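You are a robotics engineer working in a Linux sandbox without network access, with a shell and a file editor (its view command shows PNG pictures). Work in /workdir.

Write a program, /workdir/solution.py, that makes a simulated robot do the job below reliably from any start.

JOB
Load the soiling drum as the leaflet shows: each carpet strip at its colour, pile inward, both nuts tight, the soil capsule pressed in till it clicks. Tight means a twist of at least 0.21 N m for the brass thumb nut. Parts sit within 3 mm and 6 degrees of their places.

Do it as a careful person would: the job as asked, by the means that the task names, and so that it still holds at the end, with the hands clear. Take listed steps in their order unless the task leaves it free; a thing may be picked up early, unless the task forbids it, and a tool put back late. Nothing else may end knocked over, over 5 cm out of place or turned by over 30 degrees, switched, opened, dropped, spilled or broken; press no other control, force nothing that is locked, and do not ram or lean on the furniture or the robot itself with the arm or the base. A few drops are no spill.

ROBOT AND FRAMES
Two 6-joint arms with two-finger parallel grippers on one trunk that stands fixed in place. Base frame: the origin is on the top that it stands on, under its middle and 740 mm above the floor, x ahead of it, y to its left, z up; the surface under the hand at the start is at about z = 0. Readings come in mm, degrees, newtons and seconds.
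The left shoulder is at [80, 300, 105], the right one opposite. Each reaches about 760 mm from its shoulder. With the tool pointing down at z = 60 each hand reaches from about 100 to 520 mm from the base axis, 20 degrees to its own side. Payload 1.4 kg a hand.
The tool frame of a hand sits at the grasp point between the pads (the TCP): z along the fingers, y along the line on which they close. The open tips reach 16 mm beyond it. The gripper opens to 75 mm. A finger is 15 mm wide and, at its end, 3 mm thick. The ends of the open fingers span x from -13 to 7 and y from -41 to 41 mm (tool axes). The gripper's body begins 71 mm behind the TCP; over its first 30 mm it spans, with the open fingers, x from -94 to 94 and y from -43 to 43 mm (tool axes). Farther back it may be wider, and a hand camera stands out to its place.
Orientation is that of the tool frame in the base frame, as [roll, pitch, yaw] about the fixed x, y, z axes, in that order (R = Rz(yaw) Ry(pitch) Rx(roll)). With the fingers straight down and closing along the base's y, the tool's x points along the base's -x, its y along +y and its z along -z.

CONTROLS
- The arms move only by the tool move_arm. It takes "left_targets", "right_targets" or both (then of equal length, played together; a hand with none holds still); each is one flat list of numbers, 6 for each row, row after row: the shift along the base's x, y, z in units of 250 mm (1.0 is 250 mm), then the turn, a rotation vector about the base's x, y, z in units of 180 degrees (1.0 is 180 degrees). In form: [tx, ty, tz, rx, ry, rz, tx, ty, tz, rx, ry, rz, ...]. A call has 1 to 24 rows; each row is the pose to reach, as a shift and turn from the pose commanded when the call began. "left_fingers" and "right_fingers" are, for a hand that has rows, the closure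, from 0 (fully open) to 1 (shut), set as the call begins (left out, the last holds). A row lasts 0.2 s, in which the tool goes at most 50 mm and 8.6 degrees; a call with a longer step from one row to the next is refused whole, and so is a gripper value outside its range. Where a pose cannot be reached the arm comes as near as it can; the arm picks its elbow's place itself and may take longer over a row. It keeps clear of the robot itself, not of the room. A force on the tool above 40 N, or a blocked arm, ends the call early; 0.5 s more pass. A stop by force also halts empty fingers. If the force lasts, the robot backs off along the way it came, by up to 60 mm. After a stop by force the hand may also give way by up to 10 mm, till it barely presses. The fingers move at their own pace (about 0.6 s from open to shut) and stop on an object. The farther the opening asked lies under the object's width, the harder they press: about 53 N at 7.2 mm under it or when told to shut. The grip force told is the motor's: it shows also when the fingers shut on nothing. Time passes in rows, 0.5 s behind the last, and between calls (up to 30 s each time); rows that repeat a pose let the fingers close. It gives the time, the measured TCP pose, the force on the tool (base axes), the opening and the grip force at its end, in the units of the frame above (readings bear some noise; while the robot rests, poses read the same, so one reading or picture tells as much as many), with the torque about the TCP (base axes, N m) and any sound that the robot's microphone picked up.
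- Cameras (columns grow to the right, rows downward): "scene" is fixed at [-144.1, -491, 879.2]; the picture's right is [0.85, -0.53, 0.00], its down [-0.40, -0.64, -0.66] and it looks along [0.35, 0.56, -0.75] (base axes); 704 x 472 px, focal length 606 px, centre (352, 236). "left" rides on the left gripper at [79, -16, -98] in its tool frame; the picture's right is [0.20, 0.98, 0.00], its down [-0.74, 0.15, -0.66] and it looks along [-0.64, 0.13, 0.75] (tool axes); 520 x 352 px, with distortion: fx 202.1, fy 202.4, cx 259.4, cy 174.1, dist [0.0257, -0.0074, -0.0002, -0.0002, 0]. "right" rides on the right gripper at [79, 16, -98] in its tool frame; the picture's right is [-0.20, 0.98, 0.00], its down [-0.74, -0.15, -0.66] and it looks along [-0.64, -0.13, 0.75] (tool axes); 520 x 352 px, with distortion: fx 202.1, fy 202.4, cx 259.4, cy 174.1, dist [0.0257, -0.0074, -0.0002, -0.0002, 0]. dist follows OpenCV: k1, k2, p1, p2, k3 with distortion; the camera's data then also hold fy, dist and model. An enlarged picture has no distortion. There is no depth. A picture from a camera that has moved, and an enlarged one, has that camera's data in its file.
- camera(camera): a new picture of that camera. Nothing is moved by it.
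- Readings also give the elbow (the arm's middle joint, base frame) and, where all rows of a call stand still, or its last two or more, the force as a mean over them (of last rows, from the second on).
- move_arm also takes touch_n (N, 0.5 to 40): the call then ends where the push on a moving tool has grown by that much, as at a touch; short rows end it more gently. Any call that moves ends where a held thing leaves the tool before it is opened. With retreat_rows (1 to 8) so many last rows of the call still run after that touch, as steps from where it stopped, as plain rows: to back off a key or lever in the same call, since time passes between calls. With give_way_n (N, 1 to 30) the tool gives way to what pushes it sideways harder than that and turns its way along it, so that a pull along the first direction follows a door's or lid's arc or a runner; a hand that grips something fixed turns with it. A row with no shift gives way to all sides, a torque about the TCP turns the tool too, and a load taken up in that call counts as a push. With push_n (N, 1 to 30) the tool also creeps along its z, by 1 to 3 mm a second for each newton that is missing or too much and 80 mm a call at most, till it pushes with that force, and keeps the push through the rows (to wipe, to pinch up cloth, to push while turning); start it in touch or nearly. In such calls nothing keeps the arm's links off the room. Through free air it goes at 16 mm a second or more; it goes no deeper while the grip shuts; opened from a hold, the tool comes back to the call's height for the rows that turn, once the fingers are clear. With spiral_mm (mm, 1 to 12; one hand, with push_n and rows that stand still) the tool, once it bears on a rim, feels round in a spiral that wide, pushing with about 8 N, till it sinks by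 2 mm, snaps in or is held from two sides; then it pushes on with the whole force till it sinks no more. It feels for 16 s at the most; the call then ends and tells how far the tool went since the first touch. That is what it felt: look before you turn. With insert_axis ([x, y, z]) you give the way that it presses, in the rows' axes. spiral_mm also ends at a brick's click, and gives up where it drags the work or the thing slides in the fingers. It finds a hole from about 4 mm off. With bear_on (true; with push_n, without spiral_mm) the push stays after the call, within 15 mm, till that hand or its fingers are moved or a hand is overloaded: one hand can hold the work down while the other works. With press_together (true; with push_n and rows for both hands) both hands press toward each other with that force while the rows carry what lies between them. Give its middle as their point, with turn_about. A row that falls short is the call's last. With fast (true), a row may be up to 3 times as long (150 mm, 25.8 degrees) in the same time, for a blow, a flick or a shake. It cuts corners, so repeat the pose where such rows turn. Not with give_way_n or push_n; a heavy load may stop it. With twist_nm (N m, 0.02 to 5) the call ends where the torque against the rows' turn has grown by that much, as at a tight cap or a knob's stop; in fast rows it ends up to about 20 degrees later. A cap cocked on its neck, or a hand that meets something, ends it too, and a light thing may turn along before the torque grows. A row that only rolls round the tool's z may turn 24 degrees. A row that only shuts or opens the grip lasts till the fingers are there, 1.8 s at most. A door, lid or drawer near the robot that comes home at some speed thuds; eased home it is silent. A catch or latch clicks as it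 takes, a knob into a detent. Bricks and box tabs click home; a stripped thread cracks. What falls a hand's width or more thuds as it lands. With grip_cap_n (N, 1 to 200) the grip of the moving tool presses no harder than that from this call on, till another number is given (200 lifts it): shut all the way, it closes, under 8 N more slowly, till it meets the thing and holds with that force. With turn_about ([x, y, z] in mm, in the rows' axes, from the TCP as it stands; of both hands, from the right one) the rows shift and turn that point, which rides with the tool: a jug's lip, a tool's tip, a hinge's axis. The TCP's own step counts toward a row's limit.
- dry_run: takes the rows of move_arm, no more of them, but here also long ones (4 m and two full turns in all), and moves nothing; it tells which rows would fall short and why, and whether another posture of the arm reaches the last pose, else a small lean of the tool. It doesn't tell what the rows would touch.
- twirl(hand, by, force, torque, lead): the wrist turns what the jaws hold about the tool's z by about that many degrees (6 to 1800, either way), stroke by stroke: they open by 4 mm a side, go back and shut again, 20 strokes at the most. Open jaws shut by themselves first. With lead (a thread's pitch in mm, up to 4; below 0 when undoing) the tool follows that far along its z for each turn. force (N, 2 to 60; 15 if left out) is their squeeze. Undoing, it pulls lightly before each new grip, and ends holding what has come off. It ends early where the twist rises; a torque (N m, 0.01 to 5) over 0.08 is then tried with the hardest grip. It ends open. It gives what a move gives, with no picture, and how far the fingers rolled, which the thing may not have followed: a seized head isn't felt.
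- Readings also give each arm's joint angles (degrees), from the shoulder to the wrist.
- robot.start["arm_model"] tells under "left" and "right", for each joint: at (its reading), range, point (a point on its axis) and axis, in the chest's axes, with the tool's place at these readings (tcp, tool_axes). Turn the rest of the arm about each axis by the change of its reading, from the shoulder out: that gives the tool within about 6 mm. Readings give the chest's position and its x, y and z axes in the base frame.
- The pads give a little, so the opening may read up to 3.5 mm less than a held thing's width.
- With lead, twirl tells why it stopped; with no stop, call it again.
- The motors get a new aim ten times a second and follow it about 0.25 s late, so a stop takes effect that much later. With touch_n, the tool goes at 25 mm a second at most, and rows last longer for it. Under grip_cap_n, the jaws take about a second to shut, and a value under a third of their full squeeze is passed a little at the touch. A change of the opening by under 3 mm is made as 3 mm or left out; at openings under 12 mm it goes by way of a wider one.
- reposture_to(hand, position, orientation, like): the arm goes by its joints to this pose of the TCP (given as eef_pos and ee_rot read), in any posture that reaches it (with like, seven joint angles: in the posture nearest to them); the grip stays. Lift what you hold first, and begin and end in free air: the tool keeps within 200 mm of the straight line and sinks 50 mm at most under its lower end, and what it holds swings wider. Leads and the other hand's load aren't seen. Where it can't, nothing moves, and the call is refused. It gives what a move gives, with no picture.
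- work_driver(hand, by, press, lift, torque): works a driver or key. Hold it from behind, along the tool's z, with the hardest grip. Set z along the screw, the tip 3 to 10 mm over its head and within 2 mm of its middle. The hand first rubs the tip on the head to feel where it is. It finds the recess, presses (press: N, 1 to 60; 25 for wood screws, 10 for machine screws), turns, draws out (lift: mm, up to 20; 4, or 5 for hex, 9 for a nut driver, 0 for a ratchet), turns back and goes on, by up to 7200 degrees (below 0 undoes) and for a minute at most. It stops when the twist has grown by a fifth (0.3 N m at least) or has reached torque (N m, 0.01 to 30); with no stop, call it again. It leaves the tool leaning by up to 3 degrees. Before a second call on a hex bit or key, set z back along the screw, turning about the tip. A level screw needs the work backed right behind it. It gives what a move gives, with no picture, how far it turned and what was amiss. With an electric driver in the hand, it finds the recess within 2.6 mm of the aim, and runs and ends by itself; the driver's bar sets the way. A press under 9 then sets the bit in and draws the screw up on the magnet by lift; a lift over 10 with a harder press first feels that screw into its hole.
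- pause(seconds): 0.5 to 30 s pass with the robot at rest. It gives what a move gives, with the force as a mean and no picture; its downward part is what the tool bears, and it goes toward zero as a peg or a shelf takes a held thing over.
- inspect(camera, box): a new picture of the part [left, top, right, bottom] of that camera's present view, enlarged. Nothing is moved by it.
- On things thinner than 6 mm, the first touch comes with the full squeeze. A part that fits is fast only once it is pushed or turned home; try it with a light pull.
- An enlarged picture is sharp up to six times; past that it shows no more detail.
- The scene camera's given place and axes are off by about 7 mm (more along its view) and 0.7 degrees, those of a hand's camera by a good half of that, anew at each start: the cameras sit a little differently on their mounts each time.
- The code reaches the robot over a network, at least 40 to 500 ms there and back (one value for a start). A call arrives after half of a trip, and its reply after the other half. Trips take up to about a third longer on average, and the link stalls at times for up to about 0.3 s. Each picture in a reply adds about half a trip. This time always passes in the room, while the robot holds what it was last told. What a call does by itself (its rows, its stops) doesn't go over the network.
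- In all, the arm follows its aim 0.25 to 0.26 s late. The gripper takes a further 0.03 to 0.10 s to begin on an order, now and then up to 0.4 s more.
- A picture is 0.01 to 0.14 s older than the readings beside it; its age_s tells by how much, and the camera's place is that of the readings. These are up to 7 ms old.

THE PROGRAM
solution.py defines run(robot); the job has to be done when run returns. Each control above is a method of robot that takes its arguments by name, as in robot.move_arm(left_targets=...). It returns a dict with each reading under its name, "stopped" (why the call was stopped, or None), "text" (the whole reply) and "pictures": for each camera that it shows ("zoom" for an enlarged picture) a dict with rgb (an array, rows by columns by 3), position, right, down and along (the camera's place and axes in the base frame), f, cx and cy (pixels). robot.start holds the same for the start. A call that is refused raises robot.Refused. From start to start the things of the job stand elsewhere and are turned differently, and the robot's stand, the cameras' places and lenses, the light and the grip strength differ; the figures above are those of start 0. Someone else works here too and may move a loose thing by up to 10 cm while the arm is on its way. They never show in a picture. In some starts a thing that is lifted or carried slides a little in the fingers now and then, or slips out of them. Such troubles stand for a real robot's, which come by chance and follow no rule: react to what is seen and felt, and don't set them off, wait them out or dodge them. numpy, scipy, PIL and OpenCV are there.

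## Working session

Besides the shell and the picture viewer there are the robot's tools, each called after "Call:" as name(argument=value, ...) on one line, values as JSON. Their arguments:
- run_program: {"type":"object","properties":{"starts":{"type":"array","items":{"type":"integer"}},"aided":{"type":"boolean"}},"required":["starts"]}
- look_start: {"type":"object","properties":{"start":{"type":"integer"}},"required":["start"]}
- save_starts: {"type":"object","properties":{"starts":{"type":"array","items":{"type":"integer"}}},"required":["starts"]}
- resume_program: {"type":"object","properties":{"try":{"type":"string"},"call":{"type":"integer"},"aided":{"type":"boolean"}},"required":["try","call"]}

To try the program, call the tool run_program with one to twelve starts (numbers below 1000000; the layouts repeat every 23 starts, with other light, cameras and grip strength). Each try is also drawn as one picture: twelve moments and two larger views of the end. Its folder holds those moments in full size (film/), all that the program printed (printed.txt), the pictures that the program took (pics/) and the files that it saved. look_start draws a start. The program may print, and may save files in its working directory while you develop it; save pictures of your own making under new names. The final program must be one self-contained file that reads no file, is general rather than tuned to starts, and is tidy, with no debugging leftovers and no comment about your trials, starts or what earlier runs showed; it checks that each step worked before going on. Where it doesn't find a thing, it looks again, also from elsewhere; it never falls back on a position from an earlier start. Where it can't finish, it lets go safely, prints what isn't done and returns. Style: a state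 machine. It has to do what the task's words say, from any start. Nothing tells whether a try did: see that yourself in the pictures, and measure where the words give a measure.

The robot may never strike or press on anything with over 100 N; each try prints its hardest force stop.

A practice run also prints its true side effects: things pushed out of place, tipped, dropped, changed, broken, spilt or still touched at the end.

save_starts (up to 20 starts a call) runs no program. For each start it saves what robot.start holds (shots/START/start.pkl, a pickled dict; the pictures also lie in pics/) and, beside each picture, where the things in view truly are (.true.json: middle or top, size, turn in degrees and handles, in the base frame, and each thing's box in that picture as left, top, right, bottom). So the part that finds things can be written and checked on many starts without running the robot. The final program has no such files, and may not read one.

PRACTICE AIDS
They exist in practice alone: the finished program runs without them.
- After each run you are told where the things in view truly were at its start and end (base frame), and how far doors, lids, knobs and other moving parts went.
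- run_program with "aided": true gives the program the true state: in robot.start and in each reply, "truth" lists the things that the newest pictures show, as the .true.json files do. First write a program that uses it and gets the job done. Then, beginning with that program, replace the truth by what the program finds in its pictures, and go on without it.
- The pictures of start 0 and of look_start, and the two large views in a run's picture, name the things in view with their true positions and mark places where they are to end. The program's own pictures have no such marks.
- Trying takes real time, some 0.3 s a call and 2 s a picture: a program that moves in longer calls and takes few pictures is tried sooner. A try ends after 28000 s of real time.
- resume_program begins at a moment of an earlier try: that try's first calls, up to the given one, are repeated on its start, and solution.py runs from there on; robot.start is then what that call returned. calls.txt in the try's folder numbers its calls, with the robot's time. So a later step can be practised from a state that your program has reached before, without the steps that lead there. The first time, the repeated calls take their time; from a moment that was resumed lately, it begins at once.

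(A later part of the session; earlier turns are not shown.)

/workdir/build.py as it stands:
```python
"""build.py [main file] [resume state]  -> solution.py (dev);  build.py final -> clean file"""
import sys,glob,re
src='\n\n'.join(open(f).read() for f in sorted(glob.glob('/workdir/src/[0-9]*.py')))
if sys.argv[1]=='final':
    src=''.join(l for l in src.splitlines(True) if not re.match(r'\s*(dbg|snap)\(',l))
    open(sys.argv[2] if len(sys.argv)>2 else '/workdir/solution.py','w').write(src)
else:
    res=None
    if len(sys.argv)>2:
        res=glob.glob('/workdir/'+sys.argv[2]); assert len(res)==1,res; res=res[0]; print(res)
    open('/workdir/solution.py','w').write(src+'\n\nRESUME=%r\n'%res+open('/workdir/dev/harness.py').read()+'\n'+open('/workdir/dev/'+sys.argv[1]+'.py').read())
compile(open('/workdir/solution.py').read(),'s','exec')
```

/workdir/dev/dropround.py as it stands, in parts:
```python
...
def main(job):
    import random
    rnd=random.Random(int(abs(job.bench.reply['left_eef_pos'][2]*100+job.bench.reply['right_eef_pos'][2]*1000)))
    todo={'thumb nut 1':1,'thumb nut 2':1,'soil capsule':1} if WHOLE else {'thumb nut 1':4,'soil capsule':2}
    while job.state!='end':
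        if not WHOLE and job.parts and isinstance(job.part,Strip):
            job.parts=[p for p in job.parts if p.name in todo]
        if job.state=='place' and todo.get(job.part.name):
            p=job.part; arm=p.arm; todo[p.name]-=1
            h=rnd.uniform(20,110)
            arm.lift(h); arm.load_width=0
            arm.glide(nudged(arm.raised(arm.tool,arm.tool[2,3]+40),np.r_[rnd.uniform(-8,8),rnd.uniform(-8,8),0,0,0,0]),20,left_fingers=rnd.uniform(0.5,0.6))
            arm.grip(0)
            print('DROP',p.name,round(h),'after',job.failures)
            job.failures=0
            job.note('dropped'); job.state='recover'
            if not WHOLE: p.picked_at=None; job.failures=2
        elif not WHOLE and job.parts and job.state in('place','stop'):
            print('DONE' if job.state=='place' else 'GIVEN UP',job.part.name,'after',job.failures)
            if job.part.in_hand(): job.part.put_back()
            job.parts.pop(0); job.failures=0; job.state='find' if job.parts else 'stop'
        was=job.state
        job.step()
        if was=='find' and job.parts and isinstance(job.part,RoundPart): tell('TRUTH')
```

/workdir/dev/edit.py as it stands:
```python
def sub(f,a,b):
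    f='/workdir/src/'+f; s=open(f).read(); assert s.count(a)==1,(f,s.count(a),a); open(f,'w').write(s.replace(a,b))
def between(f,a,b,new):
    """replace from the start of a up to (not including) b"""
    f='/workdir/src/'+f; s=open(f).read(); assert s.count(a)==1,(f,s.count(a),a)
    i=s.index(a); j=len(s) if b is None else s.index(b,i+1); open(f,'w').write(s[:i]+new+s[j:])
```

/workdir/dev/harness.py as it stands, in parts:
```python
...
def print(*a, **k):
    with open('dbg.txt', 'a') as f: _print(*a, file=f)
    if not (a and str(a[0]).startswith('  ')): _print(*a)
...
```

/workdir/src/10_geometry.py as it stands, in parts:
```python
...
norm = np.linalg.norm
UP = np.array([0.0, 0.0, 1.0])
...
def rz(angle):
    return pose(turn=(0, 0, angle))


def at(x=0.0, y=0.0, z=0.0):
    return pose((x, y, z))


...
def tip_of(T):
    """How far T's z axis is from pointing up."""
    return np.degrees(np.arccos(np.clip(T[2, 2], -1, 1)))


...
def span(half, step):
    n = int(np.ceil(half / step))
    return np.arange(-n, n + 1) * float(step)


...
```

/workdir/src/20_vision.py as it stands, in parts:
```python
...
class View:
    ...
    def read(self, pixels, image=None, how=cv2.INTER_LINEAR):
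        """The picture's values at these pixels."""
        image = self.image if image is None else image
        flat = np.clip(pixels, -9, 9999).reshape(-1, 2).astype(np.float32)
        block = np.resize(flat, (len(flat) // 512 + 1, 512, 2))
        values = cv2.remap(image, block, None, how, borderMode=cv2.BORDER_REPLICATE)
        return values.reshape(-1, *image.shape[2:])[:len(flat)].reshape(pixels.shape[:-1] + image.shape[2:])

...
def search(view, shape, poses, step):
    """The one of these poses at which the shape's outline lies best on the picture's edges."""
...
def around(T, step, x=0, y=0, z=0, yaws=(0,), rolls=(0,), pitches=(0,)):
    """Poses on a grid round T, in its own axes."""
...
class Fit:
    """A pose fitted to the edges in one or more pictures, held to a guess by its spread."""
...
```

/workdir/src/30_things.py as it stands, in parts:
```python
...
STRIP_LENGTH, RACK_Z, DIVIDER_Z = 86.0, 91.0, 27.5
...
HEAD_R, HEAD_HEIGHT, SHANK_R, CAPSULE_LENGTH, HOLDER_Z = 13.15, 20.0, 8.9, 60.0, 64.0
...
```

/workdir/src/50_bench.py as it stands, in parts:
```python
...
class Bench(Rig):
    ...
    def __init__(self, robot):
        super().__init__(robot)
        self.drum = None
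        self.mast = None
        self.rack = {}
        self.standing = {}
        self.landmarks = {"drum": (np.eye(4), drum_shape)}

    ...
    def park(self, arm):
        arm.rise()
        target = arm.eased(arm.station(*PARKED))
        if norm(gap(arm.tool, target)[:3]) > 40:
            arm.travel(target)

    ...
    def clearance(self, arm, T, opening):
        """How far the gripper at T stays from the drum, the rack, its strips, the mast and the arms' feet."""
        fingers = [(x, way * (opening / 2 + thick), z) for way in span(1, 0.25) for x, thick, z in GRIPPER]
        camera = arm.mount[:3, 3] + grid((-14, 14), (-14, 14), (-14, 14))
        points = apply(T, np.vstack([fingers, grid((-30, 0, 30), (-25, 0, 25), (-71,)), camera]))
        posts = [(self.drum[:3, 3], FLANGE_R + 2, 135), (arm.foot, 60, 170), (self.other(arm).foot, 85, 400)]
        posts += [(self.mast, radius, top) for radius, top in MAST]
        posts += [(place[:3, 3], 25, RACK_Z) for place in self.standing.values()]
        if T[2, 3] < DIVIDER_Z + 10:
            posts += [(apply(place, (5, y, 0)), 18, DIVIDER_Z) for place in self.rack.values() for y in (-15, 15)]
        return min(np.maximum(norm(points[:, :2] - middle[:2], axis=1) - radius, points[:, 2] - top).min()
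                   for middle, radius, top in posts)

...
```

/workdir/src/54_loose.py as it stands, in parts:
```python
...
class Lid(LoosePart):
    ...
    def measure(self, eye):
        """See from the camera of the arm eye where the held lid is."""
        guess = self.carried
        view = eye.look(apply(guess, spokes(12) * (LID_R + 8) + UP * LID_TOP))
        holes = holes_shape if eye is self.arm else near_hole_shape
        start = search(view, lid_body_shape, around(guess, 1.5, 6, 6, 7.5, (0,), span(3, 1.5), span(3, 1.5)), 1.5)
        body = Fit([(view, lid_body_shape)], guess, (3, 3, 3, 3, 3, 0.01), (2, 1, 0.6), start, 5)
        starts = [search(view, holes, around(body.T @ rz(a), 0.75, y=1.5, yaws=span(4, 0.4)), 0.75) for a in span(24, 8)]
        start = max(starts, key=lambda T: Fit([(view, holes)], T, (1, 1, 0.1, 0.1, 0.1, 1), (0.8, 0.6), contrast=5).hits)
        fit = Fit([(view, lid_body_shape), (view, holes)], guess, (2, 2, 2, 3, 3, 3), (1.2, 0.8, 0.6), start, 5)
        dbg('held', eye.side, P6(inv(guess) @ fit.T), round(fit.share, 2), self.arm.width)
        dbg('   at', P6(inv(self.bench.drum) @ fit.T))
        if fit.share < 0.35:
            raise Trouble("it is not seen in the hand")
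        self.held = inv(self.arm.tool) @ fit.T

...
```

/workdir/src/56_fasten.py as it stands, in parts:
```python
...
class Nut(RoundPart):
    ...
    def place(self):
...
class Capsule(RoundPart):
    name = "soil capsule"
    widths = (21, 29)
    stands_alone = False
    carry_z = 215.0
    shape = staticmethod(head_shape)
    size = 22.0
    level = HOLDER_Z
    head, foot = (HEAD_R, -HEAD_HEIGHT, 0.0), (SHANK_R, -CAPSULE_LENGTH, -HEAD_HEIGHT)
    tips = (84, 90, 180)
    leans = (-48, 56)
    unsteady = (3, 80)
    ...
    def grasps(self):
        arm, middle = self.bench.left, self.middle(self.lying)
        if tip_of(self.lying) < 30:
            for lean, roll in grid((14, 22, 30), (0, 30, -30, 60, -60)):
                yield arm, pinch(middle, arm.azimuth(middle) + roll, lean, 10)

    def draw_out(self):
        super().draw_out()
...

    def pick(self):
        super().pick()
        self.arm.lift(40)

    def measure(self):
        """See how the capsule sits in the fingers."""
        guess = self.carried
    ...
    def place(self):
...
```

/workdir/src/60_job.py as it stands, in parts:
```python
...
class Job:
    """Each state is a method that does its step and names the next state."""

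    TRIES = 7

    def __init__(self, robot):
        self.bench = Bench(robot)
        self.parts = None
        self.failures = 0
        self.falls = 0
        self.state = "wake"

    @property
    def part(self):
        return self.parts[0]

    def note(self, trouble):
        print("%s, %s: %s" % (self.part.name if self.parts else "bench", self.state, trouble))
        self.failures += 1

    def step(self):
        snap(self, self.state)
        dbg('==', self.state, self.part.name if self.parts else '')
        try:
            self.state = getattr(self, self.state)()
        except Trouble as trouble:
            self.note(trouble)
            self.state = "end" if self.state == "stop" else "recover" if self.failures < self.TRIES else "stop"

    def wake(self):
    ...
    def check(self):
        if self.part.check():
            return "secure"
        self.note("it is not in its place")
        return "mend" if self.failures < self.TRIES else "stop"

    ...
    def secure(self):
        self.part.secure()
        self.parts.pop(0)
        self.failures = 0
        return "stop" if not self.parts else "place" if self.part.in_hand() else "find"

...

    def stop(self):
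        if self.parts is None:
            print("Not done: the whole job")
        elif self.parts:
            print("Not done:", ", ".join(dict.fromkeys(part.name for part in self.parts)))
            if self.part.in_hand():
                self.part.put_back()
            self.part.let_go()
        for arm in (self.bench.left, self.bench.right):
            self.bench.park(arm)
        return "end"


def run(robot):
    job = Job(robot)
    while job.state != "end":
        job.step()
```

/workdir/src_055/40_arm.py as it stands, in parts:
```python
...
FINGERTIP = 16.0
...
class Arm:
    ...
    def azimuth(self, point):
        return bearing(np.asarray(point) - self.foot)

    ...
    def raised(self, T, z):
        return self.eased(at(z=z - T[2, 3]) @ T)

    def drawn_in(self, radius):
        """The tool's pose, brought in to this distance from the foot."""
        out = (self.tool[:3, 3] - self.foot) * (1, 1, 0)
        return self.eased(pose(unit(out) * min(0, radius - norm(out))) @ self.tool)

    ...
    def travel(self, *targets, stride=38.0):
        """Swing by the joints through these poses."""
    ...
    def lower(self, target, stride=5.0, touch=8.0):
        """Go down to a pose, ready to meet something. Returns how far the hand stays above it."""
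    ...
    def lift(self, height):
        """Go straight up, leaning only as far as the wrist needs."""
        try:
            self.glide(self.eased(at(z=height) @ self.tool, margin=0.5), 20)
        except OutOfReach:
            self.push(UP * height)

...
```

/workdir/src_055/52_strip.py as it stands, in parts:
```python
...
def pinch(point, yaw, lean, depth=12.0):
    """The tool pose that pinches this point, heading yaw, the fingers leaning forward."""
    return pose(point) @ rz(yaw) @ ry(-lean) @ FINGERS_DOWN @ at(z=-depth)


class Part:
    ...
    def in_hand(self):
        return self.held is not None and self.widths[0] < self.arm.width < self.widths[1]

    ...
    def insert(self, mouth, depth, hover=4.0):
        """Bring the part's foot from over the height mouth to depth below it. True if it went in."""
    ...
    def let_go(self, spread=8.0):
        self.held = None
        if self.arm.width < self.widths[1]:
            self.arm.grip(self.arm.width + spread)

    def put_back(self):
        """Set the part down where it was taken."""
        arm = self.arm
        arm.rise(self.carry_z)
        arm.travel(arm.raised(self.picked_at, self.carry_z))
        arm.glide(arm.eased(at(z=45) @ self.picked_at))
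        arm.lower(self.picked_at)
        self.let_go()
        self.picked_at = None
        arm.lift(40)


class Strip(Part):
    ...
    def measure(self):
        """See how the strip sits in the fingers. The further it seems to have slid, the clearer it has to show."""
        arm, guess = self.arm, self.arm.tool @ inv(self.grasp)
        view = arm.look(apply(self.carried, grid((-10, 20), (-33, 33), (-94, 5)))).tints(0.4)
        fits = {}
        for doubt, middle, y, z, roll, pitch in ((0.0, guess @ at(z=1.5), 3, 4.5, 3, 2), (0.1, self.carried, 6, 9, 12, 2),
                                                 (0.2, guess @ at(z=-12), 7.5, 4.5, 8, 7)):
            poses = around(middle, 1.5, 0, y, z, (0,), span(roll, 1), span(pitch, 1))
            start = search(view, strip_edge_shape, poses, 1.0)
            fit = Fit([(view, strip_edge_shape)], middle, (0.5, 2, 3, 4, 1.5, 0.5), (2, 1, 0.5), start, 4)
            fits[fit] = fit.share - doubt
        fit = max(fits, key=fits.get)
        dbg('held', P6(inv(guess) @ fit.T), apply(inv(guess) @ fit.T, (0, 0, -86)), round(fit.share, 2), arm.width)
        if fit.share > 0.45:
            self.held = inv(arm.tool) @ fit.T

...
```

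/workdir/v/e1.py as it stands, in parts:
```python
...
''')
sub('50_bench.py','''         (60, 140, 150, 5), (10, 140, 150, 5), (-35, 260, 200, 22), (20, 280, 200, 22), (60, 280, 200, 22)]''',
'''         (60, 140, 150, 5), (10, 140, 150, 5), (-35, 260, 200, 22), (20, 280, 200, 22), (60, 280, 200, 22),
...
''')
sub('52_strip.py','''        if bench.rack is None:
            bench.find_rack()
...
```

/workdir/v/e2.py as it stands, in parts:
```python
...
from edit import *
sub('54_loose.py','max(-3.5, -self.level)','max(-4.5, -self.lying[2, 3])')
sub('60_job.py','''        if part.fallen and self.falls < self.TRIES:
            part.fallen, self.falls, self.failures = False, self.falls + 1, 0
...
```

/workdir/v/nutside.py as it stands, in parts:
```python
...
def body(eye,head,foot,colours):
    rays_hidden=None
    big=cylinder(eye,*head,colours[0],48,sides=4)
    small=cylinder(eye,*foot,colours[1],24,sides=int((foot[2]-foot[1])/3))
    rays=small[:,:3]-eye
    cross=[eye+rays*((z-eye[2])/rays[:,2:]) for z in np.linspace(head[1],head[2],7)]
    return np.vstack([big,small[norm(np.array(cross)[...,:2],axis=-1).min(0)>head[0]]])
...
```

```bash
cd /workdir && python3 - <<'EOF'
import sys
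sys.path.insert(0,'dev')
from edit import *
sub('56_fasten.py','    widths = (21, 29)\n','    widths = (21, 27)\n')
sub('56_fasten.py','''                yield arm, pinch(middle, arm.azimuth(middle) + roll, lean, 10)

    def draw_out(self):''','''                yield arm, pinch(middle + UP * 1.5, arm.azimuth(middle) + roll, lean, 10)

    def draw_out(self):''')
sub('56_fasten.py','''    def pick(self):
        super().pick()
        self.arm.lift(40)
''','''    def pick(self):
        super().pick()
        if self.level == HOLDER_Z and tip_of(self.lying) < 30:
            self.bench.holder = self.lying[:3, 3]
        self.arm.lift(40)
''')
sub('50_bench.py','''        self.mast = None
''','''        self.mast = None
        self.holder = None
''')
sub('50_bench.py','''        posts += [(place[:3, 3], 25, RACK_Z) for place in self.standing.values()]
''','''        posts += [(place[:3, 3], 25, RACK_Z) for place in self.standing.values()]
        if self.holder is not None and norm(T[:2, 3] - self.holder[:2]) > 15:
            posts.append((self.holder, 22, HOLDER_Z - HEAD_HEIGHT))
''')
sub('50_bench.py','''"""How far the gripper at T stays from the drum, the rack, its strips, the mast and the arms' feet."""''','''"""How far the gripper at T stays from the drum, the rack, its strips, the holder and the robot."""''')
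sub('40_arm.py','''    def drawn_in(self, radius):''','''    def highest(self, T, z):
        """T raised to the height z, or as near to that as the wrist allows."""
        for height in np.arange(z, T[2, 3], -15):
            with contextlib.suppress(OutOfReach):
                return self.raised(T, height)
        return T

    def drawn_in(self, radius):''')
sub('52_strip.py','arm.travel(arm.raised(self.picked_at, self.carry_z))','arm.travel(arm.highest(self.picked_at, self.carry_z))')
sub('52_strip.py','''        for doubt, middle, y, z, roll, pitch in ((0.0, guess @ at(z=1.5), 3, 4.5, 3, 2), (0.1, self.carried, 6, 9, 12, 2),
                                                 (0.2, guess @ at(z=-12), 7.5, 4.5, 8, 7)):
''','''        windows = [(0.0, guess @ at(z=1.5), 3, 4.5, 3, 2), (0.1, self.carried, 6, 9, 12, 2),
                   (0.2, guess @ at(z=-12), 7.5, 4.5, 8, 7)]
        for doubt, middle, y, z, roll, pitch in windows:
''')
sub('54_loose.py','''        starts = [search(view, holes, around(body.T @ rz(a), 0.75, y=1.5, yaws=span(4, 0.4)), 0.75) for a in span(24, 8)]
        start = max(starts, key=lambda T: Fit([(view, holes)], T, (1, 1, 0.1, 0.1, 0.1, 1), (0.8, 0.6), contrast=5).hits)
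''','''        windows = [around(body.T @ rz(turn), 0.75, y=1.5, yaws=span(4, 0.4)) for turn in span(24, 8)]
        start = max((search(view, holes, poses, 0.75) for poses in windows),
                    key=lambda T: Fit([(view, holes)], T, (1, 1, 0.1, 0.1, 0.1, 1), (0.8, 0.6), contrast=5).hits)
''')
sub('60_job.py','''    TRIES = 7
''','''    TRIES = 8
    WAY_OUT = {"give_up": "release", "release": "leave", "leave": "end"}
''')
sub('60_job.py','''        except Trouble as trouble:
            self.note(trouble)
            self.state = "end" if self.state == "stop" else "recover" if self.failures < self.TRIES else "stop"
''','''        except (Trouble, ValueError) as trouble:
            self.note(trouble)
            self.state = self.WAY_OUT.get(self.state, "recover" if self.failures < self.TRIES else "give_up")
''')
sub('60_job.py','''return "mend" if self.failures < self.TRIES else "stop"''','''return "mend" if self.failures < self.TRIES else "give_up"''')
sub('60_job.py','''return "stop" if not self.parts else''','''return "leave" if not self.parts else''')
between('60_job.py','    def stop(self):','def run(robot):','''    def give_up(self):
        names = dict.fromkeys(part.name for part in self.parts) if self.parts else ["the whole job"]
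        print("Not done:", ", ".join(names))
        if self.parts and self.part.in_hand():
            self.part.put_back()
        return "release" if self.parts else "leave"

    def release(self):
        """What could not be put back is set down on whatever is under it."""
        arm = self.part.arm
        if self.part.in_hand():
            with contextlib.suppress(Trouble):
                arm.lower(arm.raised(arm.tool, FINGERTIP + 4))
        self.part.let_go()
        return "leave"

    def leave(self):
        for arm in (self.bench.left, self.bench.right):
            self.bench.park(arm)
        return "end"


''')
EOF
tail -50 src/60_job.py; cat dev/all.py; cat dev/harness.py | head -70; grep -n "'stop'" dev/*.py
```

```text
        return "check" if self.part.mend() else "find"

    def secure(self):
        self.part.secure()
        self.parts.pop(0)
        self.failures = 0
        return "leave" if not self.parts else "place" if self.part.in_hand() else "find"

    def recover(self):
        """Get clear, and go on from where the part now is."""
        if self.parts is None:
            return "wake"
        part = self.part
        if part.fallen and self.falls < self.TRIES:
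            return "find_fallen"
        self.bench.call("pause", seconds=0.5)
        if not part.in_hand():
            part.let_go()
        part.arm.lift(30)
        if part.in_hand() and (part.cramped or part.stands_alone and self.failures % 2 == 0):
            part.put_back()
            return "find"
        return "place" if part.in_hand() else "find" if part.picked_at is None else "check"

    def give_up(self):
        names = dict.fromkeys(part.name for part in self.parts) if self.parts else ["the whole job"]
        print("Not done:", ", ".join(names))
        if self.parts and self.part.in_hand():
            self.part.put_back()
        return "release" if self.parts else "leave"

    def release(self):
        """What could not be put back is set down on whatever is under it."""
        arm = self.part.arm
        if self.part.in_hand():
            with contextlib.suppress(Trouble):
                arm.lower(arm.raised(arm.tool, FINGERTIP + 4))
        self.part.let_go()
        return "leave"

    def leave(self):
        for arm in (self.bench.left, self.bench.right):
            self.bench.park(arm)
        return "end"


def run(robot):
    job = Job(robot)
    while job.state != "end":
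        job.step()
def main(job):
    while job.state != "end":
        job.step()
# ---- dev harness
import pickle as _pk, io as _io, os as _os, time as _tm, types as _ty, traceback as _tb
np.set_printoptions(precision=2, suppress=True, linewidth=200)
_D = dict(n=0, log=[], ov=0, overlays=True)
_print = print
def print(*a, **k):
    with open('dbg.txt', 'a') as f: _print(*a, file=f)
    if not (a and str(a[0]).startswith('  ')): _print(*a)
class _Proxy:
    def __init__(s, r): s._r = r; s.start = r.start; s.Refused = r.Refused
    def __getattr__(s, name):
        f = getattr(s._r, name)
        def g(**kw):
            try:
                out = f(**kw)
            except s.Refused as e:
                print('   [%d] REFUSED' % _D['n'], name, e); raise
            _D['n'] += 1
            if 't' in out: _D['t'] = out['t']
            if 'truth' in out: _D['truth'] = out['truth']
            _D['log'].append(('call', _D['n'], name, kw, {k: v for k, v in out.items() if k != 'pictures'}))
            for p in out.get('pictures', {}).values(): p['n'] = _D['n']
            if out.get('stopped'): print('   [%d] stopped:' % _D['n'], out['stopped'])
            if name in ('twirl',): print('   [%d]' % _D['n'], {k: v for k, v in out.items() if k not in _D['keys']})
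            else:
                for k in out:
                    if k not in _D['keys'] and name not in ('camera', 'inspect'): print('   [%d] %s: %s' % (_D['n'], k, out[k]))
            return out
        return g
def dbg(*a): print('  [%d %.0fs]' % (_D['n'], _D.get('t', 0)), *a)
def P6(T): return np.r_[T[:3, 3], turn_of(T)]
_vi = View.__init__
def _vinit(s, picture, T=None):
    _vi(s, picture, T); s.n = picture.get('n', 0)
    if s.n: _D['log'].append(('view', s.n, s.T.copy(), {k: v for k, v in picture.items() if k != 'rgb'}))
View.__init__ = _vinit
_fi = Fit.__init__
def _finit(s, sights, guess, *a, **k):
    _fi(s, sights, guess, *a, **k)
    _D['log'].append(('fit', _D['n'], [v.n for v, _ in sights], guess, s.T, s.hits, s.share))
    if _D['overlays']:
        v, shape = sights[-1]
        im = np.clip(v.image, 0, 255).astype(np.uint8)[..., ::-1].copy()
        for T, col in ((guess, (255, 0, 255)), (s.T, (0, 255, 0))):
            for u in v.project(placed(T, shape(apply(inv(T), v.eye)))[:, :3]):
                if np.abs(u).max() < 2000: cv2.circle(im, tuple(int(x) for x in np.round(u * 16)), 12, col, -1, cv2.LINE_AA, 4)
        cv2.putText(im, '%d %.2f' % (s.hits, s.share), (3, 345), 0, 0.5, (0, 255, 255), 1)
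        _D['ov'] += 1
        cv2.imwrite('ov_%04d_%04d.jpg' % (v.n, _D['ov']), im, [1, 88])
Fit.__init__ = _finit
class _PK(_pk.Pickler):
    def persistent_id(s, o):
        if isinstance(o, _Proxy): return 'robot'
        if isinstance(o, (type, _ty.FunctionType)) and globals().get(o.__name__) is o: return 'g:' + o.__name__
class _UP(_pk.Unpickler):
    def persistent_load(s, i): return _D['robot'] if i == 'robot' else globals()[i[2:]]
def snap(job, tag=''):
    with open('state_%04d_%s.pkl' % (_D['n'], tag), 'wb') as f: _PK(f).dump((job, _D['n'], _D['keys']))
_run = run
def run(robot):
    r = _D['robot'] = _Proxy(robot); _D['keys'] = set(robot.start) | {'left_mean force', 'right_mean force', "left joints allow a turn about the tool's z of", "right joints allow a turn about the tool's z of", 'stopped', 'text', 'pictures', 'truth'}
    if 'truth' in robot.start: _D['truth'] = robot.start['truth']
    t0 = _tm.time()
    try:
        if RESUME:
            job, _D['n'], _D['keys'] = _UP(open(RESUME, 'rb')).load()
        else:
            job = Job(r)
        main(job)
    except Exception:
dev/drop.py:20:            job.parts=[]; job.state='stop'
dev/dropround.py:21:        elif not WHOLE and job.parts and job.state in('place','stop'):
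dev/dropround.py:24:            job.parts.pop(0); job.failures=0; job.state='find' if job.parts else 'stop'
dev/dropstrip.py:32:        if job.state=='stop' and job.parts and isinstance(job.part,(Strip,FallenStrip)) and todo:
dev/dropstrip.py:37:            print('DONE',job.part.name); job.parts=[]; job.state='stop'
dev/dropstrip.py:38:        if job.parts and isinstance(job.part,Tumbler): job.parts=[]; job.state='stop'
```

```bash
cd /workdir && sed -i "s/job.state in('place','stop')/job.state in('place','give_up')/; s/if job.parts else 'stop'/if job.parts else 'leave'/" dev/dropround.py && sed -i "s/job.state=='stop'/job.state=='give_up'/; s/job.state='stop'/job.state='leave'/g" dev/dropstrip.py && sed -i "s/{'thumb nut 1':4,'soil capsule':2}/{'thumb nut 1':4,'soil capsule':3}/; s/rnd.uniform(20,110)/rnd.uniform(40,120)/" dev/dropround.py && python3 - <<'EOF'
s=open('/workdir/dev/dropround.py').read()
s=s.replace("""            arm.lift(h); arm.load_width=0
""","""            arm.load_width=0; arm.lift(h)
""")
open('/workdir/dev/dropround.py','w').write(s)
EOF
python3 build.py dropround
```

```text
(no output)
```

Call:
run_program(starts=[420,428,443,444,445,446,447,448], aided=true)

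```text
start 420: the program ran to its end; ended at 773 s after 556 calls; force stops 0; side effects: none; picture: runs/059_start420/film.png
truly, at the start (base frame, mm): cream carpet strip middle [312.0, 285.0, 48.0], turned -90.0 degrees; red carpet strip middle [312.0, 375.0, 48.0], turned -90.0 degrees; cream carpet strip middle [358.0, 285.0, 48.0], turned -90.0 degrees; red carpet strip middle [358.0, 375.0, 48.0], turned -90.0 degrees; cream carpet strip middle [404.0, 285.0, 48.0], turned -90.0 degrees; red carpet strip middle [404.0, 375.0, 48.0], turned -90.0 degrees; studded tumbler middle [136.0, -100.0, 19.0], turned -82.0 degrees; orange seal ring middle [489.0, 519.0, 8.0], turned -70.0 degrees; clear drum lid middle [375.0, -132.0, 17.0], turned -88.0 degrees; brass thumb nut middle [104.0, 48.0, 10.0], turned -102.0 degrees; brass thumb nut middle [230.0, -39.0, 10.0], turned -104.0 degrees; soil capsule middle [240.0, 440.0, 34.0], turned -90.0 degrees; notebook middle [575.0, -370.0, 7.0], turned -86.0 degrees; soiling drum middle [295.0, 110.0, 61.0], turned -90.0 degrees; leaflet middle [588.0, 110.0, 133.0], turned -90.0 degrees
truly, at the end (base frame, mm): cream carpet strip middle [312.0, 285.0, 48.0], turned -90.0 degrees; red carpet strip middle [312.0, 375.0, 48.0], turned -90.0 degrees; cream carpet strip middle [358.0, 285.0, 48.0], turned -90.0 degrees; red carpet strip middle [358.0, 375.0, 48.0], turned -90.0 degrees; cream carpet strip middle [404.0, 285.0, 48.0], turned -90.0 degrees; red carpet strip middle [404.0, 375.0, 48.0], turned -90.0 degrees; studded tumbler middle [135.0, -100.0, 19.0], turned -82.0 degrees; orange seal ring middle [489.0, 519.0, 8.0], turned -70.0 degrees; clear drum lid middle [375.0,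 -132.0, 17.0], turned -88.0 degrees; brass thumb nut middle [104.0, 48.0, 10.0], turned -102.0 degrees; brass thumb nut middle [229.0, -37.0, 10.0], turned -100.0 degrees; soil capsule middle [201.0, 37.0, 14.0], turned -46.0 degrees; soiling drum middle [295.0, 110.0, 61.0], turned -90.0 degrees; notebook middle [575.0, -370.0, 7.0], turned -86.0 degrees
DROP thumb nut 1 116 after 0
thumb nut 1, place: dropped
DROP thumb nut 1 87 after 2
thumb nut 1, place: dropped
DROP thumb nut 1 83 after 2
thumb nut 1, place: dropped
DROP thumb nut 1 44 after 2
thumb nut 1, place: dropped
DONE thumb nut 1 after 2
DROP soil capsule 117 after 0
soil capsule, place: dropped
soil capsule, draw_out: there is no free place to draw it to
soil capsule, draw_out: there is no free place to draw it to
DROP soil capsule 54 after 7
soil capsule, place: dropped
soil capsule, find: it cannot be gripped where it lies
soil capsule, find: it cannot be gripped where it lies
soil capsule, find: it cannot be gripped where it lies
soil capsule, find: it cannot be gripped where it lies
soil capsule, find: it cannot be gripped where it lies
soil capsule, find: it cannot be gripped where it lies
GIVEN UP soil capsule after 8
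real 977 s cpu 76 s calls 556 robot 773 s

start 428: the program ran to its end; ended at 513 s after 357 calls; force stops 3, the hardest at 51 N; side effects: none; picture: runs/059_start428/film.png
truly, at the start (base frame, mm): cream carpet strip middle [312.0, 285.0, 48.0], turned -90.0 degrees; red carpet strip middle [312.0, 375.0, 48.0], turned -90.0 degrees; cream carpet strip middle [358.0, 285.0, 48.0], turned -90.0 degrees; red carpet strip middle [358.0, 375.0, 48.0], turned -90.0 degrees; cream carpet strip middle [404.0, 285.0, 48.0], turned -90.0 degrees; red carpet strip middle [404.0, 375.0, 48.0], turned -90.0 degrees; studded tumbler middle [163.0, -220.0, 19.0], turned -116.0 degrees; orange seal ring middle [362.0, 510.0, 8.0], turned -94.0 degrees; clear drum lid middle [376.0, -156.0, 17.0], turned -90.0 degrees; brass thumb nut middle [89.0, 2.0, 10.0], turned -67.0 degrees; brass thumb nut middle [228.0, -72.0, 10.0], turned -125.0 degrees; soil capsule middle [240.0, 440.0, 34.0], turned -90.0 degrees; leaflet middle [592.0, 180.0, 133.0], turned -90.0 degrees; notebook middle [575.0, -370.0, 7.0], turned -86.0 degrees; soiling drum middle [295.0, 110.0, 61.0], turned -90.0 degrees
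truly, at the end (base frame, mm): cream carpet strip middle [312.0, 289.0, 48.0], turned -90.0 degrees; red carpet strip middle [312.0, 375.0, 48.0], turned -90.0 degrees; cream carpet strip middle [358.0, 285.0, 48.0], turned -90.0 degrees; red carpet strip middle [358.0, 375.0, 48.0], turned -90.0 degrees; cream carpet strip middle [404.0, 285.0, 48.0], turned -90.0 degrees; red carpet strip middle [404.0, 375.0, 48.0], turned -90.0 degrees; studded tumbler middle [163.0, -220.0, 19.0], turned -116.0 degrees; orange seal ring middle [362.0, 510.0, 8.0], turned -94.0 degrees; clear drum lid middle [376.0, -156.0, 17.0], turned -90.0 degrees; brass thumb nut middle [91.0, 1.0, 10.0], turned -59.0 degrees; brass thumb nut middle [243.0, -64.0, 10.0], turned -162.0 degrees; soil capsule middle [238.0, 266.0, 12.0], turned -99.0 degrees; soiling drum middle [295.0, 108.0, 61.0], turned -90.0 degrees; notebook middle [575.0, -370.0, 7.0], turned -86.0 degrees; leaflet middle [592.0, 180.0, 133.0], turned -90.0 degrees
DROP thumb nut 1 69 after 0
thumb nut 1, place: dropped
DROP thumb nut 1 96 after 2
thumb nut 1, place: dropped
DROP thumb nut 1 88 after 2
thumb nut 1, place: dropped
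DROP thumb nut 1 58 after 2
thumb nut 1, place: dropped
DONE thumb nut 1 after 2
DROP soil capsule 67 after 0
soil capsule, place: dropped
soil capsule, draw_out: the left hand met something
soil capsule, draw_out: the left arm was stopped on its way
soil capsule, draw_out: the fingers met something
soil capsule, draw_out: the fingers met something
soil capsule, find: it cannot be gripped where it lies
soil capsule, draw_out: the left hand met something
GIVEN UP soil capsule after 8
real 681 s cpu 48 s calls 357 robot 512 s

start 443: the program ran to its end; ended at 1318 s after 878 calls; force stops 0; side effects: none; picture: runs/059_start443/film.png
truly, at the start (base frame, mm): cream carpet strip middle [312.0, 285.0, 48.0], turned -90.0 degrees; red carpet strip middle [312.0, 375.0, 48.0], turned -90.0 degrees; cream carpet strip middle [358.0, 285.0, 48.0], turned -90.0 degrees; red carpet strip middle [358.0, 375.0, 48.0], turned -90.0 degrees; cream carpet strip middle [404.0, 285.0, 48.0], turned -90.0 degrees; red carpet strip middle [404.0, 375.0, 48.0], turned -90.0 degrees; studded tumbler middle [136.0, -100.0, 19.0], turned -82.0 degrees; orange seal ring middle [489.0, 519.0, 8.0], turned -70.0 degrees; clear drum lid middle [375.0, -132.0, 17.0], turned -88.0 degrees; brass thumb nut middle [104.0, 48.0, 10.0], turned -102.0 degrees; brass thumb nut middle [230.0, -39.0, 10.0], turned -104.0 degrees; soil capsule middle [240.0, 440.0, 34.0], turned -90.0 degrees; notebook middle [575.0, -370.0, 7.0], turned -86.0 degrees; soiling drum middle [295.0, 110.0, 61.0], turned -90.0 degrees; leaflet middle [588.0, 110.0, 133.0], turned -90.0 degrees
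truly, at the end (base frame, mm): cream carpet strip middle [312.0, 285.0, 48.0], turned -90.0 degrees; red carpet strip middle [312.0, 375.0, 48.0], turned -90.0 degrees; cream carpet strip middle [358.0, 285.0, 48.0], turned -90.0 degrees; red carpet strip middle [358.0, 375.0, 48.0], turned -90.0 degrees; cream carpet strip middle [404.0, 285.0, 48.0], turned -90.0 degrees; red carpet strip middle [404.0, 375.0, 48.0], turned -90.0 degrees; studded tumbler middle [130.0, -78.0, 20.0], turned -39.0 degrees; orange seal ring middle [489.0, 519.0, 8.0], turned -70.0 degrees; clear drum lid middle [376.0, -133.0, 17.0], turned -88.0 degrees; brass thumb nut middle [103.0, 49.0, 10.0], turned -102.0 degrees; brass thumb nut middle [246.0, -161.0, 10.0], turned 64.0 degrees; soil capsule middle [243.0, -8.0, 12.0], turned 2.0 degrees; soiling drum middle [295.0, 110.0, 61.0], turned -90.0 degrees; notebook middle [575.0, -370.0, 7.0], turned -86.0 degrees
DROP thumb nut 1 84 after 0
thumb nut 1, place: dropped
DROP thumb nut 1 71 after 2
thumb nut 1, place: dropped
DROP thumb nut 1 53 after 2
thumb nut 1, place: dropped
DROP thumb nut 1 48 after 4
thumb nut 1, place: dropped
DONE thumb nut 1 after 2
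DROP soil capsule 89 after 0
soil capsule, place: dropped
soil capsule, draw_out: the grip missed
soil capsule, draw_out: there is no free place to draw it to
DROP soil capsule 46 after 7
soil capsule, place: dropped
soil capsule, draw_out: the fingers met something
soil capsule, draw_out: the fingers met something
DROP soil capsule 47 after 8
soil capsule, place: dropped
soil capsule, find: it cannot be gripped where it lies
soil capsule, find: it cannot be gripped where it lies
soil capsule, find: it cannot be gripped where it lies
soil capsule, find: it cannot be gripped where it lies
soil capsule, find: it cannot be gripped where it lies
soil capsule, find: it cannot be gripped where it lies
GIVEN UP soil capsule after 8
real 1606 s cpu 99 s calls 878 robot 1318 s

start 444: the program ran to its end; ended at 900 s after 519 calls; force stops 0; side effects: none; picture: runs/059_start444/film.png
truly, at the start (base frame, mm): cream carpet strip middle [312.0, 285.0, 48.0], turned -90.0 degrees; red carpet strip middle [312.0, 375.0, 48.0], turned -90.0 degrees; cream carpet strip middle [358.0, 285.0, 48.0], turned -90.0 degrees; red carpet strip middle [358.0, 375.0, 48.0], turned -90.0 degrees; cream carpet strip middle [404.0, 285.0, 48.0], turned -90.0 degrees; red carpet strip middle [404.0, 375.0, 48.0], turned -90.0 degrees; studded tumbler middle [208.0, -232.0, 19.0], turned -100.0 degrees; orange seal ring middle [371.0, 531.0, 8.0], turned -96.0 degrees; clear drum lid middle [366.0, -153.0, 17.0], turned -89.0 degrees; brass thumb nut middle [156.0, -22.0, 10.0], turned -83.0 degrees; brass thumb nut middle [114.0, -83.0, 10.0], turned -89.0 degrees; soil capsule middle [240.0, 440.0, 34.0], turned -90.0 degrees; leaflet middle [554.0, 201.0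, 133.0], turned -83.0 degrees; notebook middle [575.0, -370.0, 7.0], turned -86.0 degrees; soiling drum middle [295.0, 110.0, 61.0], turned -90.0 degrees
truly, at the end (base frame, mm): red carpet strip middle [312.0, 375.0, 48.0], turned -90.0 degrees; red carpet strip middle [358.0, 375.0, 48.0], turned -90.0 degrees; cream carpet strip middle [404.0, 285.0, 48.0], turned -90.0 degrees; red carpet strip middle [404.0, 375.0, 48.0], turned -90.0 degrees; studded tumbler middle [209.0, -232.0, 19.0], turned -100.0 degrees; orange seal ring middle [371.0, 531.0, 8.0], turned -96.0 degrees; clear drum lid middle [366.0, -153.0, 17.0], turned -89.0 degrees; brass thumb nut middle [157.0, -25.0, 10.0], turned -80.0 degrees; brass thumb nut middle [194.0, -201.0, 13.0], turned -157.0 degrees; soil capsule middle [139.0, -102.0, 30.0], turned -118.0 degrees; soiling drum middle [295.0, 110.0, 61.0], turned -90.0 degrees; leaflet middle [554.0, 201.0, 133.0], turned -83.0 degrees; notebook middle [575.0, -370.0, 7.0], turned -86.0 degrees
DROP thumb nut 1 97 after 0
thumb nut 1, place: dropped
DROP thumb nut 1 74 after 2
thumb nut 1, place: dropped
DROP thumb nut 1 80 after 2
thumb nut 1, place: dropped
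DROP thumb nut 1 107 after 2
thumb nut 1, place: dropped
DONE thumb nut 1 after 2
DROP soil capsule 51 after 0
soil capsule, place: dropped
DROP soil capsule 52 after 2
soil capsule, place: dropped
soil capsule, find: it is not found
DROP soil capsule 45 after 7
soil capsule, place: dropped
DONE soil capsule after 3
real 1022 s cpu 54 s calls 519 robot 900 s

start 445: the program ran to its end; ended at 453 s after 303 calls; force stops 0; side effects: none; picture: runs/059_start445/film.png
truly, at the start (base frame, mm): cream carpet strip middle [312.0, 285.0, 48.0], turned -90.0 degrees; red carpet strip middle [312.0, 375.0, 48.0], turned -90.0 degrees; cream carpet strip middle [358.0, 285.0, 48.0], turned -90.0 degrees; red carpet strip middle [358.0, 375.0, 48.0], turned -90.0 degrees; cream carpet strip middle [404.0, 285.0, 48.0], turned -90.0 degrees; red carpet strip middle [404.0, 375.0, 48.0], turned -90.0 degrees; studded tumbler middle [129.0, -173.0, 19.0], turned -121.0 degrees; orange seal ring middle [281.0, 562.0, 8.0], turned -90.0 degrees; clear drum lid middle [371.0, -161.0, 17.0], turned -93.0 degrees; brass thumb nut middle [203.0, -82.0, 10.0], turned -66.0 degrees; brass thumb nut middle [114.0, -51.0, 10.0], turned -65.0 degrees; soil capsule middle [240.0, 440.0, 34.0], turned -90.0 degrees; notebook middle [575.0, -370.0, 7.0], turned -86.0 degrees; soiling drum middle [295.0, 110.0, 61.0], turned -90.0 degrees; leaflet middle [588.0, 110.0, 133.0], turned -90.0 degrees
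truly, at the end (base frame, mm): cream carpet strip middle [312.0, 285.0, 48.0], turned -90.0 degrees; red carpet strip middle [312.0, 375.0, 48.0], turned -90.0 degrees; cream carpet strip middle [358.0, 285.0, 48.0], turned -90.0 degrees; red carpet strip middle [358.0, 375.0, 48.0], turned -90.0 degrees; cream carpet strip middle [404.0, 285.0, 48.0], turned -90.0 degrees; red carpet strip middle [404.0, 375.0, 48.0], turned -90.0 degrees; orange seal ring middle [281.0, 562.0, 8.0], turned -90.0 degrees; clear drum lid middle [371.0, -161.0, 17.0], turned -93.0 degrees; brass thumb nut middle [203.0, -82.0, 10.0], turned -66.0 degrees; brass thumb nut middle [203.0, -34.0, 10.0], turned -58.0 degrees; soil capsule middle [240.0, 441.0, 34.0], turned -79.0 degrees; soiling drum middle [295.0, 110.0, 61.0], turned -90.0 degrees; notebook middle [575.0, -370.0, 7.0], turned -86.0 degrees; leaflet middle [588.0, 110.0, 133.0], turned -90.0 degrees
DROP thumb nut 1 52 after 0
thumb nut 1, place: dropped
DROP thumb nut 1 77 after 2
thumb nut 1, place: dropped
DROP thumb nut 1 86 after 2
thumb nut 1, place: dropped
DROP thumb nut 1 104 after 2
thumb nut 1, place: dropped
DONE thumb nut 1 after 2
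DROP soil capsule 49 after 0
soil capsule, place: dropped
DROP soil capsule 41 after 2
soil capsule, place: dropped
DROP soil capsule 83 after 2
soil capsule, place: dropped
DONE soil capsule after 2
real 646 s cpu 74 s calls 303 robot 453 s

start 446: the program ran to its end; ended at 381 s after 275 calls; force stops 0; side effects: none; picture: runs/059_start446/film.png
truly, at the start (base frame, mm): cream carpet strip middle [312.0, 285.0, 48.0], turned -90.0 degrees; red carpet strip middle [312.0, 375.0, 48.0], turned -90.0 degrees; cream carpet strip middle [358.0, 285.0, 48.0], turned -90.0 degrees; red carpet strip middle [358.0, 375.0, 48.0], turned -90.0 degrees; cream carpet strip middle [404.0, 285.0, 48.0], turned -90.0 degrees; red carpet strip middle [404.0, 375.0, 48.0], turned -90.0 degrees; studded tumbler middle [84.0, -112.0, 19.0], turned -71.0 degrees; orange seal ring middle [386.0, 530.0, 8.0], turned -91.0 degrees; clear drum lid middle [369.0, -138.0, 17.0], turned -93.0 degrees; brass thumb nut middle [140.0, 25.0, 10.0], turned -106.0 degrees; brass thumb nut middle [121.0, -41.0, 10.0], turned -110.0 degrees; soil capsule middle [240.0, 440.0, 34.0], turned -90.0 degrees; notebook middle [575.0, -370.0, 7.0], turned -86.0 degrees; soiling drum middle [295.0, 110.0, 61.0], turned -90.0 degrees; leaflet middle [588.0, 110.0, 133.0], turned -90.0 degrees
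truly, at the end (base frame, mm): cream carpet strip middle [312.0, 285.0, 48.0], turned -90.0 degrees; red carpet strip middle [312.0, 375.0, 48.0], turned -90.0 degrees; cream carpet strip middle [358.0, 285.0, 48.0], turned -90.0 degrees; red carpet strip middle [358.0, 375.0, 48.0], turned -90.0 degrees; cream carpet strip middle [404.0, 285.0, 48.0], turned -90.0 degrees; red carpet strip middle [404.0, 375.0, 48.0], turned -90.0 degrees; studded tumbler middle [84.0, -112.0, 19.0], turned -71.0 degrees; orange seal ring middle [386.0, 530.0, 8.0], turned -91.0 degrees; clear drum lid middle [369.0, -138.0, 17.0], turned -93.0 degrees; brass thumb nut middle [164.0, 65.0, 13.0], turned -37.0 degrees; brass thumb nut middle [121.0, -41.0, 10.0], turned -110.0 degrees; soil capsule middle [153.0, 127.0, 12.0], turned 34.0 degrees; soiling drum middle [295.0, 110.0, 61.0], turned -90.0 degrees; notebook middle [575.0, -370.0, 7.0], turned -86.0 degrees; leaflet middle [588.0, 110.0, 133.0], turned -90.0 degrees
DROP thumb nut 1 57 after 0
thumb nut 1, place: dropped
thumb nut 1, find: it cannot be gripped where it lies
thumb nut 1, find: it cannot be gripped where it lies
thumb nut 1, find: it cannot be gripped where it lies
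thumb nut 1, find: it cannot be gripped where it lies
thumb nut 1, find: it cannot be gripped where it lies
thumb nut 1, find: it cannot be gripped where it lies
GIVEN UP thumb nut 1 after 8
soil capsule, pick: it is no longer where it was
DROP soil capsule 48 after 1
soil capsule, place: dropped
DROP soil capsule 101 after 4
soil capsule, place: dropped
soil capsule, find: it cannot be gripped where it lies
soil capsule, find: it cannot be gripped where it lies
soil capsule, find: it cannot be gripped where it lies
soil capsule, find: it cannot be gripped where it lies
soil capsule, find: it cannot be gripped where it lies
soil capsule, find: it cannot be gripped where it lies
GIVEN UP soil capsule after 8
real 516 s cpu 45 s calls 275 robot 381 s

start 447: the program ran to its end; ended at 968 s after 569 calls; force stops 0; side effects: so capsule on the floor; picture: runs/059_start447/film.png
truly, at the start (base frame, mm): cream carpet strip middle [312.0, 285.0, 48.0], turned -90.0 degrees; red carpet strip middle [312.0, 375.0, 48.0], turned -90.0 degrees; cream carpet strip middle [358.0, 285.0, 48.0], turned -90.0 degrees; red carpet strip middle [358.0, 375.0, 48.0], turned -90.0 degrees; cream carpet strip middle [404.0, 285.0, 48.0], turned -90.0 degrees; red carpet strip middle [404.0, 375.0, 48.0], turned -90.0 degrees; studded tumbler middle [115.0, -108.0, 19.0], turned -79.0 degrees; orange seal ring middle [376.0, 513.0, 8.0], turned -94.0 degrees; clear drum lid middle [365.0, -140.0, 17.0], turned -90.0 degrees; brass thumb nut middle [192.0, -60.0, 10.0], turned -55.0 degrees; brass thumb nut middle [206.0, -115.0, 10.0], turned -90.0 degrees; soil capsule middle [240.0, 440.0, 34.0], turned -90.0 degrees; notebook middle [575.0, -370.0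, 7.0], turned -86.0 degrees; soiling drum middle [295.0, 110.0, 61.0], turned -90.0 degrees; leaflet middle [585.0, 107.0, 133.0], turned -89.0 degrees
truly, at the end (base frame, mm): cream carpet strip middle [312.0, 285.0, 48.0], turned -90.0 degrees; red carpet strip middle [312.0, 375.0, 48.0], turned -90.0 degrees; cream carpet strip middle [358.0, 285.0, 48.0], turned -90.0 degrees; red carpet strip middle [358.0, 375.0, 48.0], turned -90.0 degrees; cream carpet strip middle [404.0, 285.0, 48.0], turned -90.0 degrees; red carpet strip middle [404.0, 375.0, 48.0], turned -90.0 degrees; studded tumbler middle [115.0, -108.0, 19.0], turned -79.0 degrees; orange seal ring middle [376.0, 513.0, 8.0], turned -94.0 degrees; clear drum lid middle [365.0, -140.0, 17.0], turned -90.0 degrees; brass thumb nut middle [129.0, 97.0, 10.0], turned 145.0 degrees; brass thumb nut middle [206.0, -108.0, 10.0], turned -97.0 degrees; soil capsule middle [-183.0, 210.0, -728.0], turned -151.0 degrees; soiling drum middle [295.0, 110.0, 61.0], turned -90.0 degrees; notebook middle [575.0, -370.0, 7.0], turned -86.0 degrees; leaflet middle [585.0, 107.0, 133.0], turned -89.0 degrees
DROP thumb nut 1 111 after 0
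thumb nut 1, place: dropped
DROP thumb nut 1 89 after 5
thumb nut 1, place: dropped
DROP thumb nut 1 60 after 2
thumb nut 1, place: dropped
DROP thumb nut 1 54 after 2
thumb nut 1, place: dropped
DONE thumb nut 1 after 2
DROP soil capsule 50 after 0
soil capsule, place: dropped
soil capsule, find: it is not found
soil capsule, find: it is not found
soil capsule, find: it is not found
soil capsule, find: it is not found
soil capsule, find: it is not found
soil capsule, find: it is not found
GIVEN UP soil capsule after 8
real 1095 s cpu 50 s calls 569 robot 968 s

start 448: the program ran to its end; ended at 488 s after 325 calls; force stops 1, the hardest at 47 N; side effects: none; picture: runs/059_start448/film.png
truly, at the start (base frame, mm): cream carpet strip middle [312.0, 285.0, 48.0], turned -90.0 degrees; red carpet strip middle [312.0, 375.0, 48.0], turned -90.0 degrees; cream carpet strip middle [358.0, 285.0, 48.0], turned -90.0 degrees; red carpet strip middle [358.0, 375.0, 48.0], turned -90.0 degrees; cream carpet strip middle [404.0, 285.0, 48.0], turned -90.0 degrees; red carpet strip middle [404.0, 375.0, 48.0], turned -90.0 degrees; studded tumbler middle [213.0, -250.0, 19.0], turned -82.0 degrees; orange seal ring middle [301.0, 572.0, 8.0], turned -69.0 degrees; clear drum lid middle [365.0, -140.0, 17.0], turned -90.0 degrees; brass thumb nut middle [168.0, -65.0, 10.0], turned -77.0 degrees; brass thumb nut middle [109.0, -127.0, 10.0], turned -85.0 degrees; soil capsule middle [240.0, 440.0, 34.0], turned -90.0 degrees; leaflet middle [566.0, 196.0, 133.0], turned -89.0 degrees; notebook middle [575.0, -370.0, 7.0], turned -86.0 degrees; soiling drum middle [295.0, 110.0, 61.0], turned -90.0 degrees
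truly, at the end (base frame, mm): cream carpet strip middle [312.0, 282.0, 48.0], turned -90.0 degrees; red carpet strip middle [312.0, 376.0, 48.0], turned -90.0 degrees; red carpet strip middle [358.0, 375.0, 48.0], turned -90.0 degrees; cream carpet strip middle [404.0, 285.0, 48.0], turned -90.0 degrees; red carpet strip middle [404.0, 375.0, 48.0], turned -90.0 degrees; studded tumbler middle [213.0, -250.0, 19.0], turned -82.0 degrees; orange seal ring middle [301.0, 572.0, 8.0], turned -69.0 degrees; clear drum lid middle [365.0, -140.0, 17.0], turned -90.0 degrees; brass thumb nut middle [178.0, -86.0, 13.0], turned 168.0 degrees; brass thumb nut middle [110.0, -131.0, 10.0], turned -80.0 degrees; soil capsule middle [262.0, 308.0, 12.0], turned -107.0 degrees; soiling drum middle [295.0, 110.0, 61.0], turned -90.0 degrees; notebook middle [575.0, -370.0, 7.0], turned -86.0 degrees; leaflet middle [566.0, 196.0, 133.0], turned -89.0 degrees
DROP thumb nut 1 76 after 0
thumb nut 1, place: dropped
DROP thumb nut 1 44 after 2
thumb nut 1, place: dropped
DROP thumb nut 1 82 after 2
thumb nut 1, place: dropped
DROP thumb nut 1 90 after 2
thumb nut 1, place: dropped
DONE thumb nut 1 after 2
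DROP soil capsule 104 after 0
soil capsule, place: dropped
soil capsule, draw_out: the fingers met something
soil capsule, draw_out: the fingers met something
soil capsule, draw_out: the left hand met something
soil capsule, draw_out: the left arm was stopped on its way
soil capsule, draw_out: the left arm was stopped on its way
soil capsule, find: the left arm was stopped on its way
GIVEN UP soil capsule after 8
real 645 s cpu 42 s calls 325 robot 488 s
```

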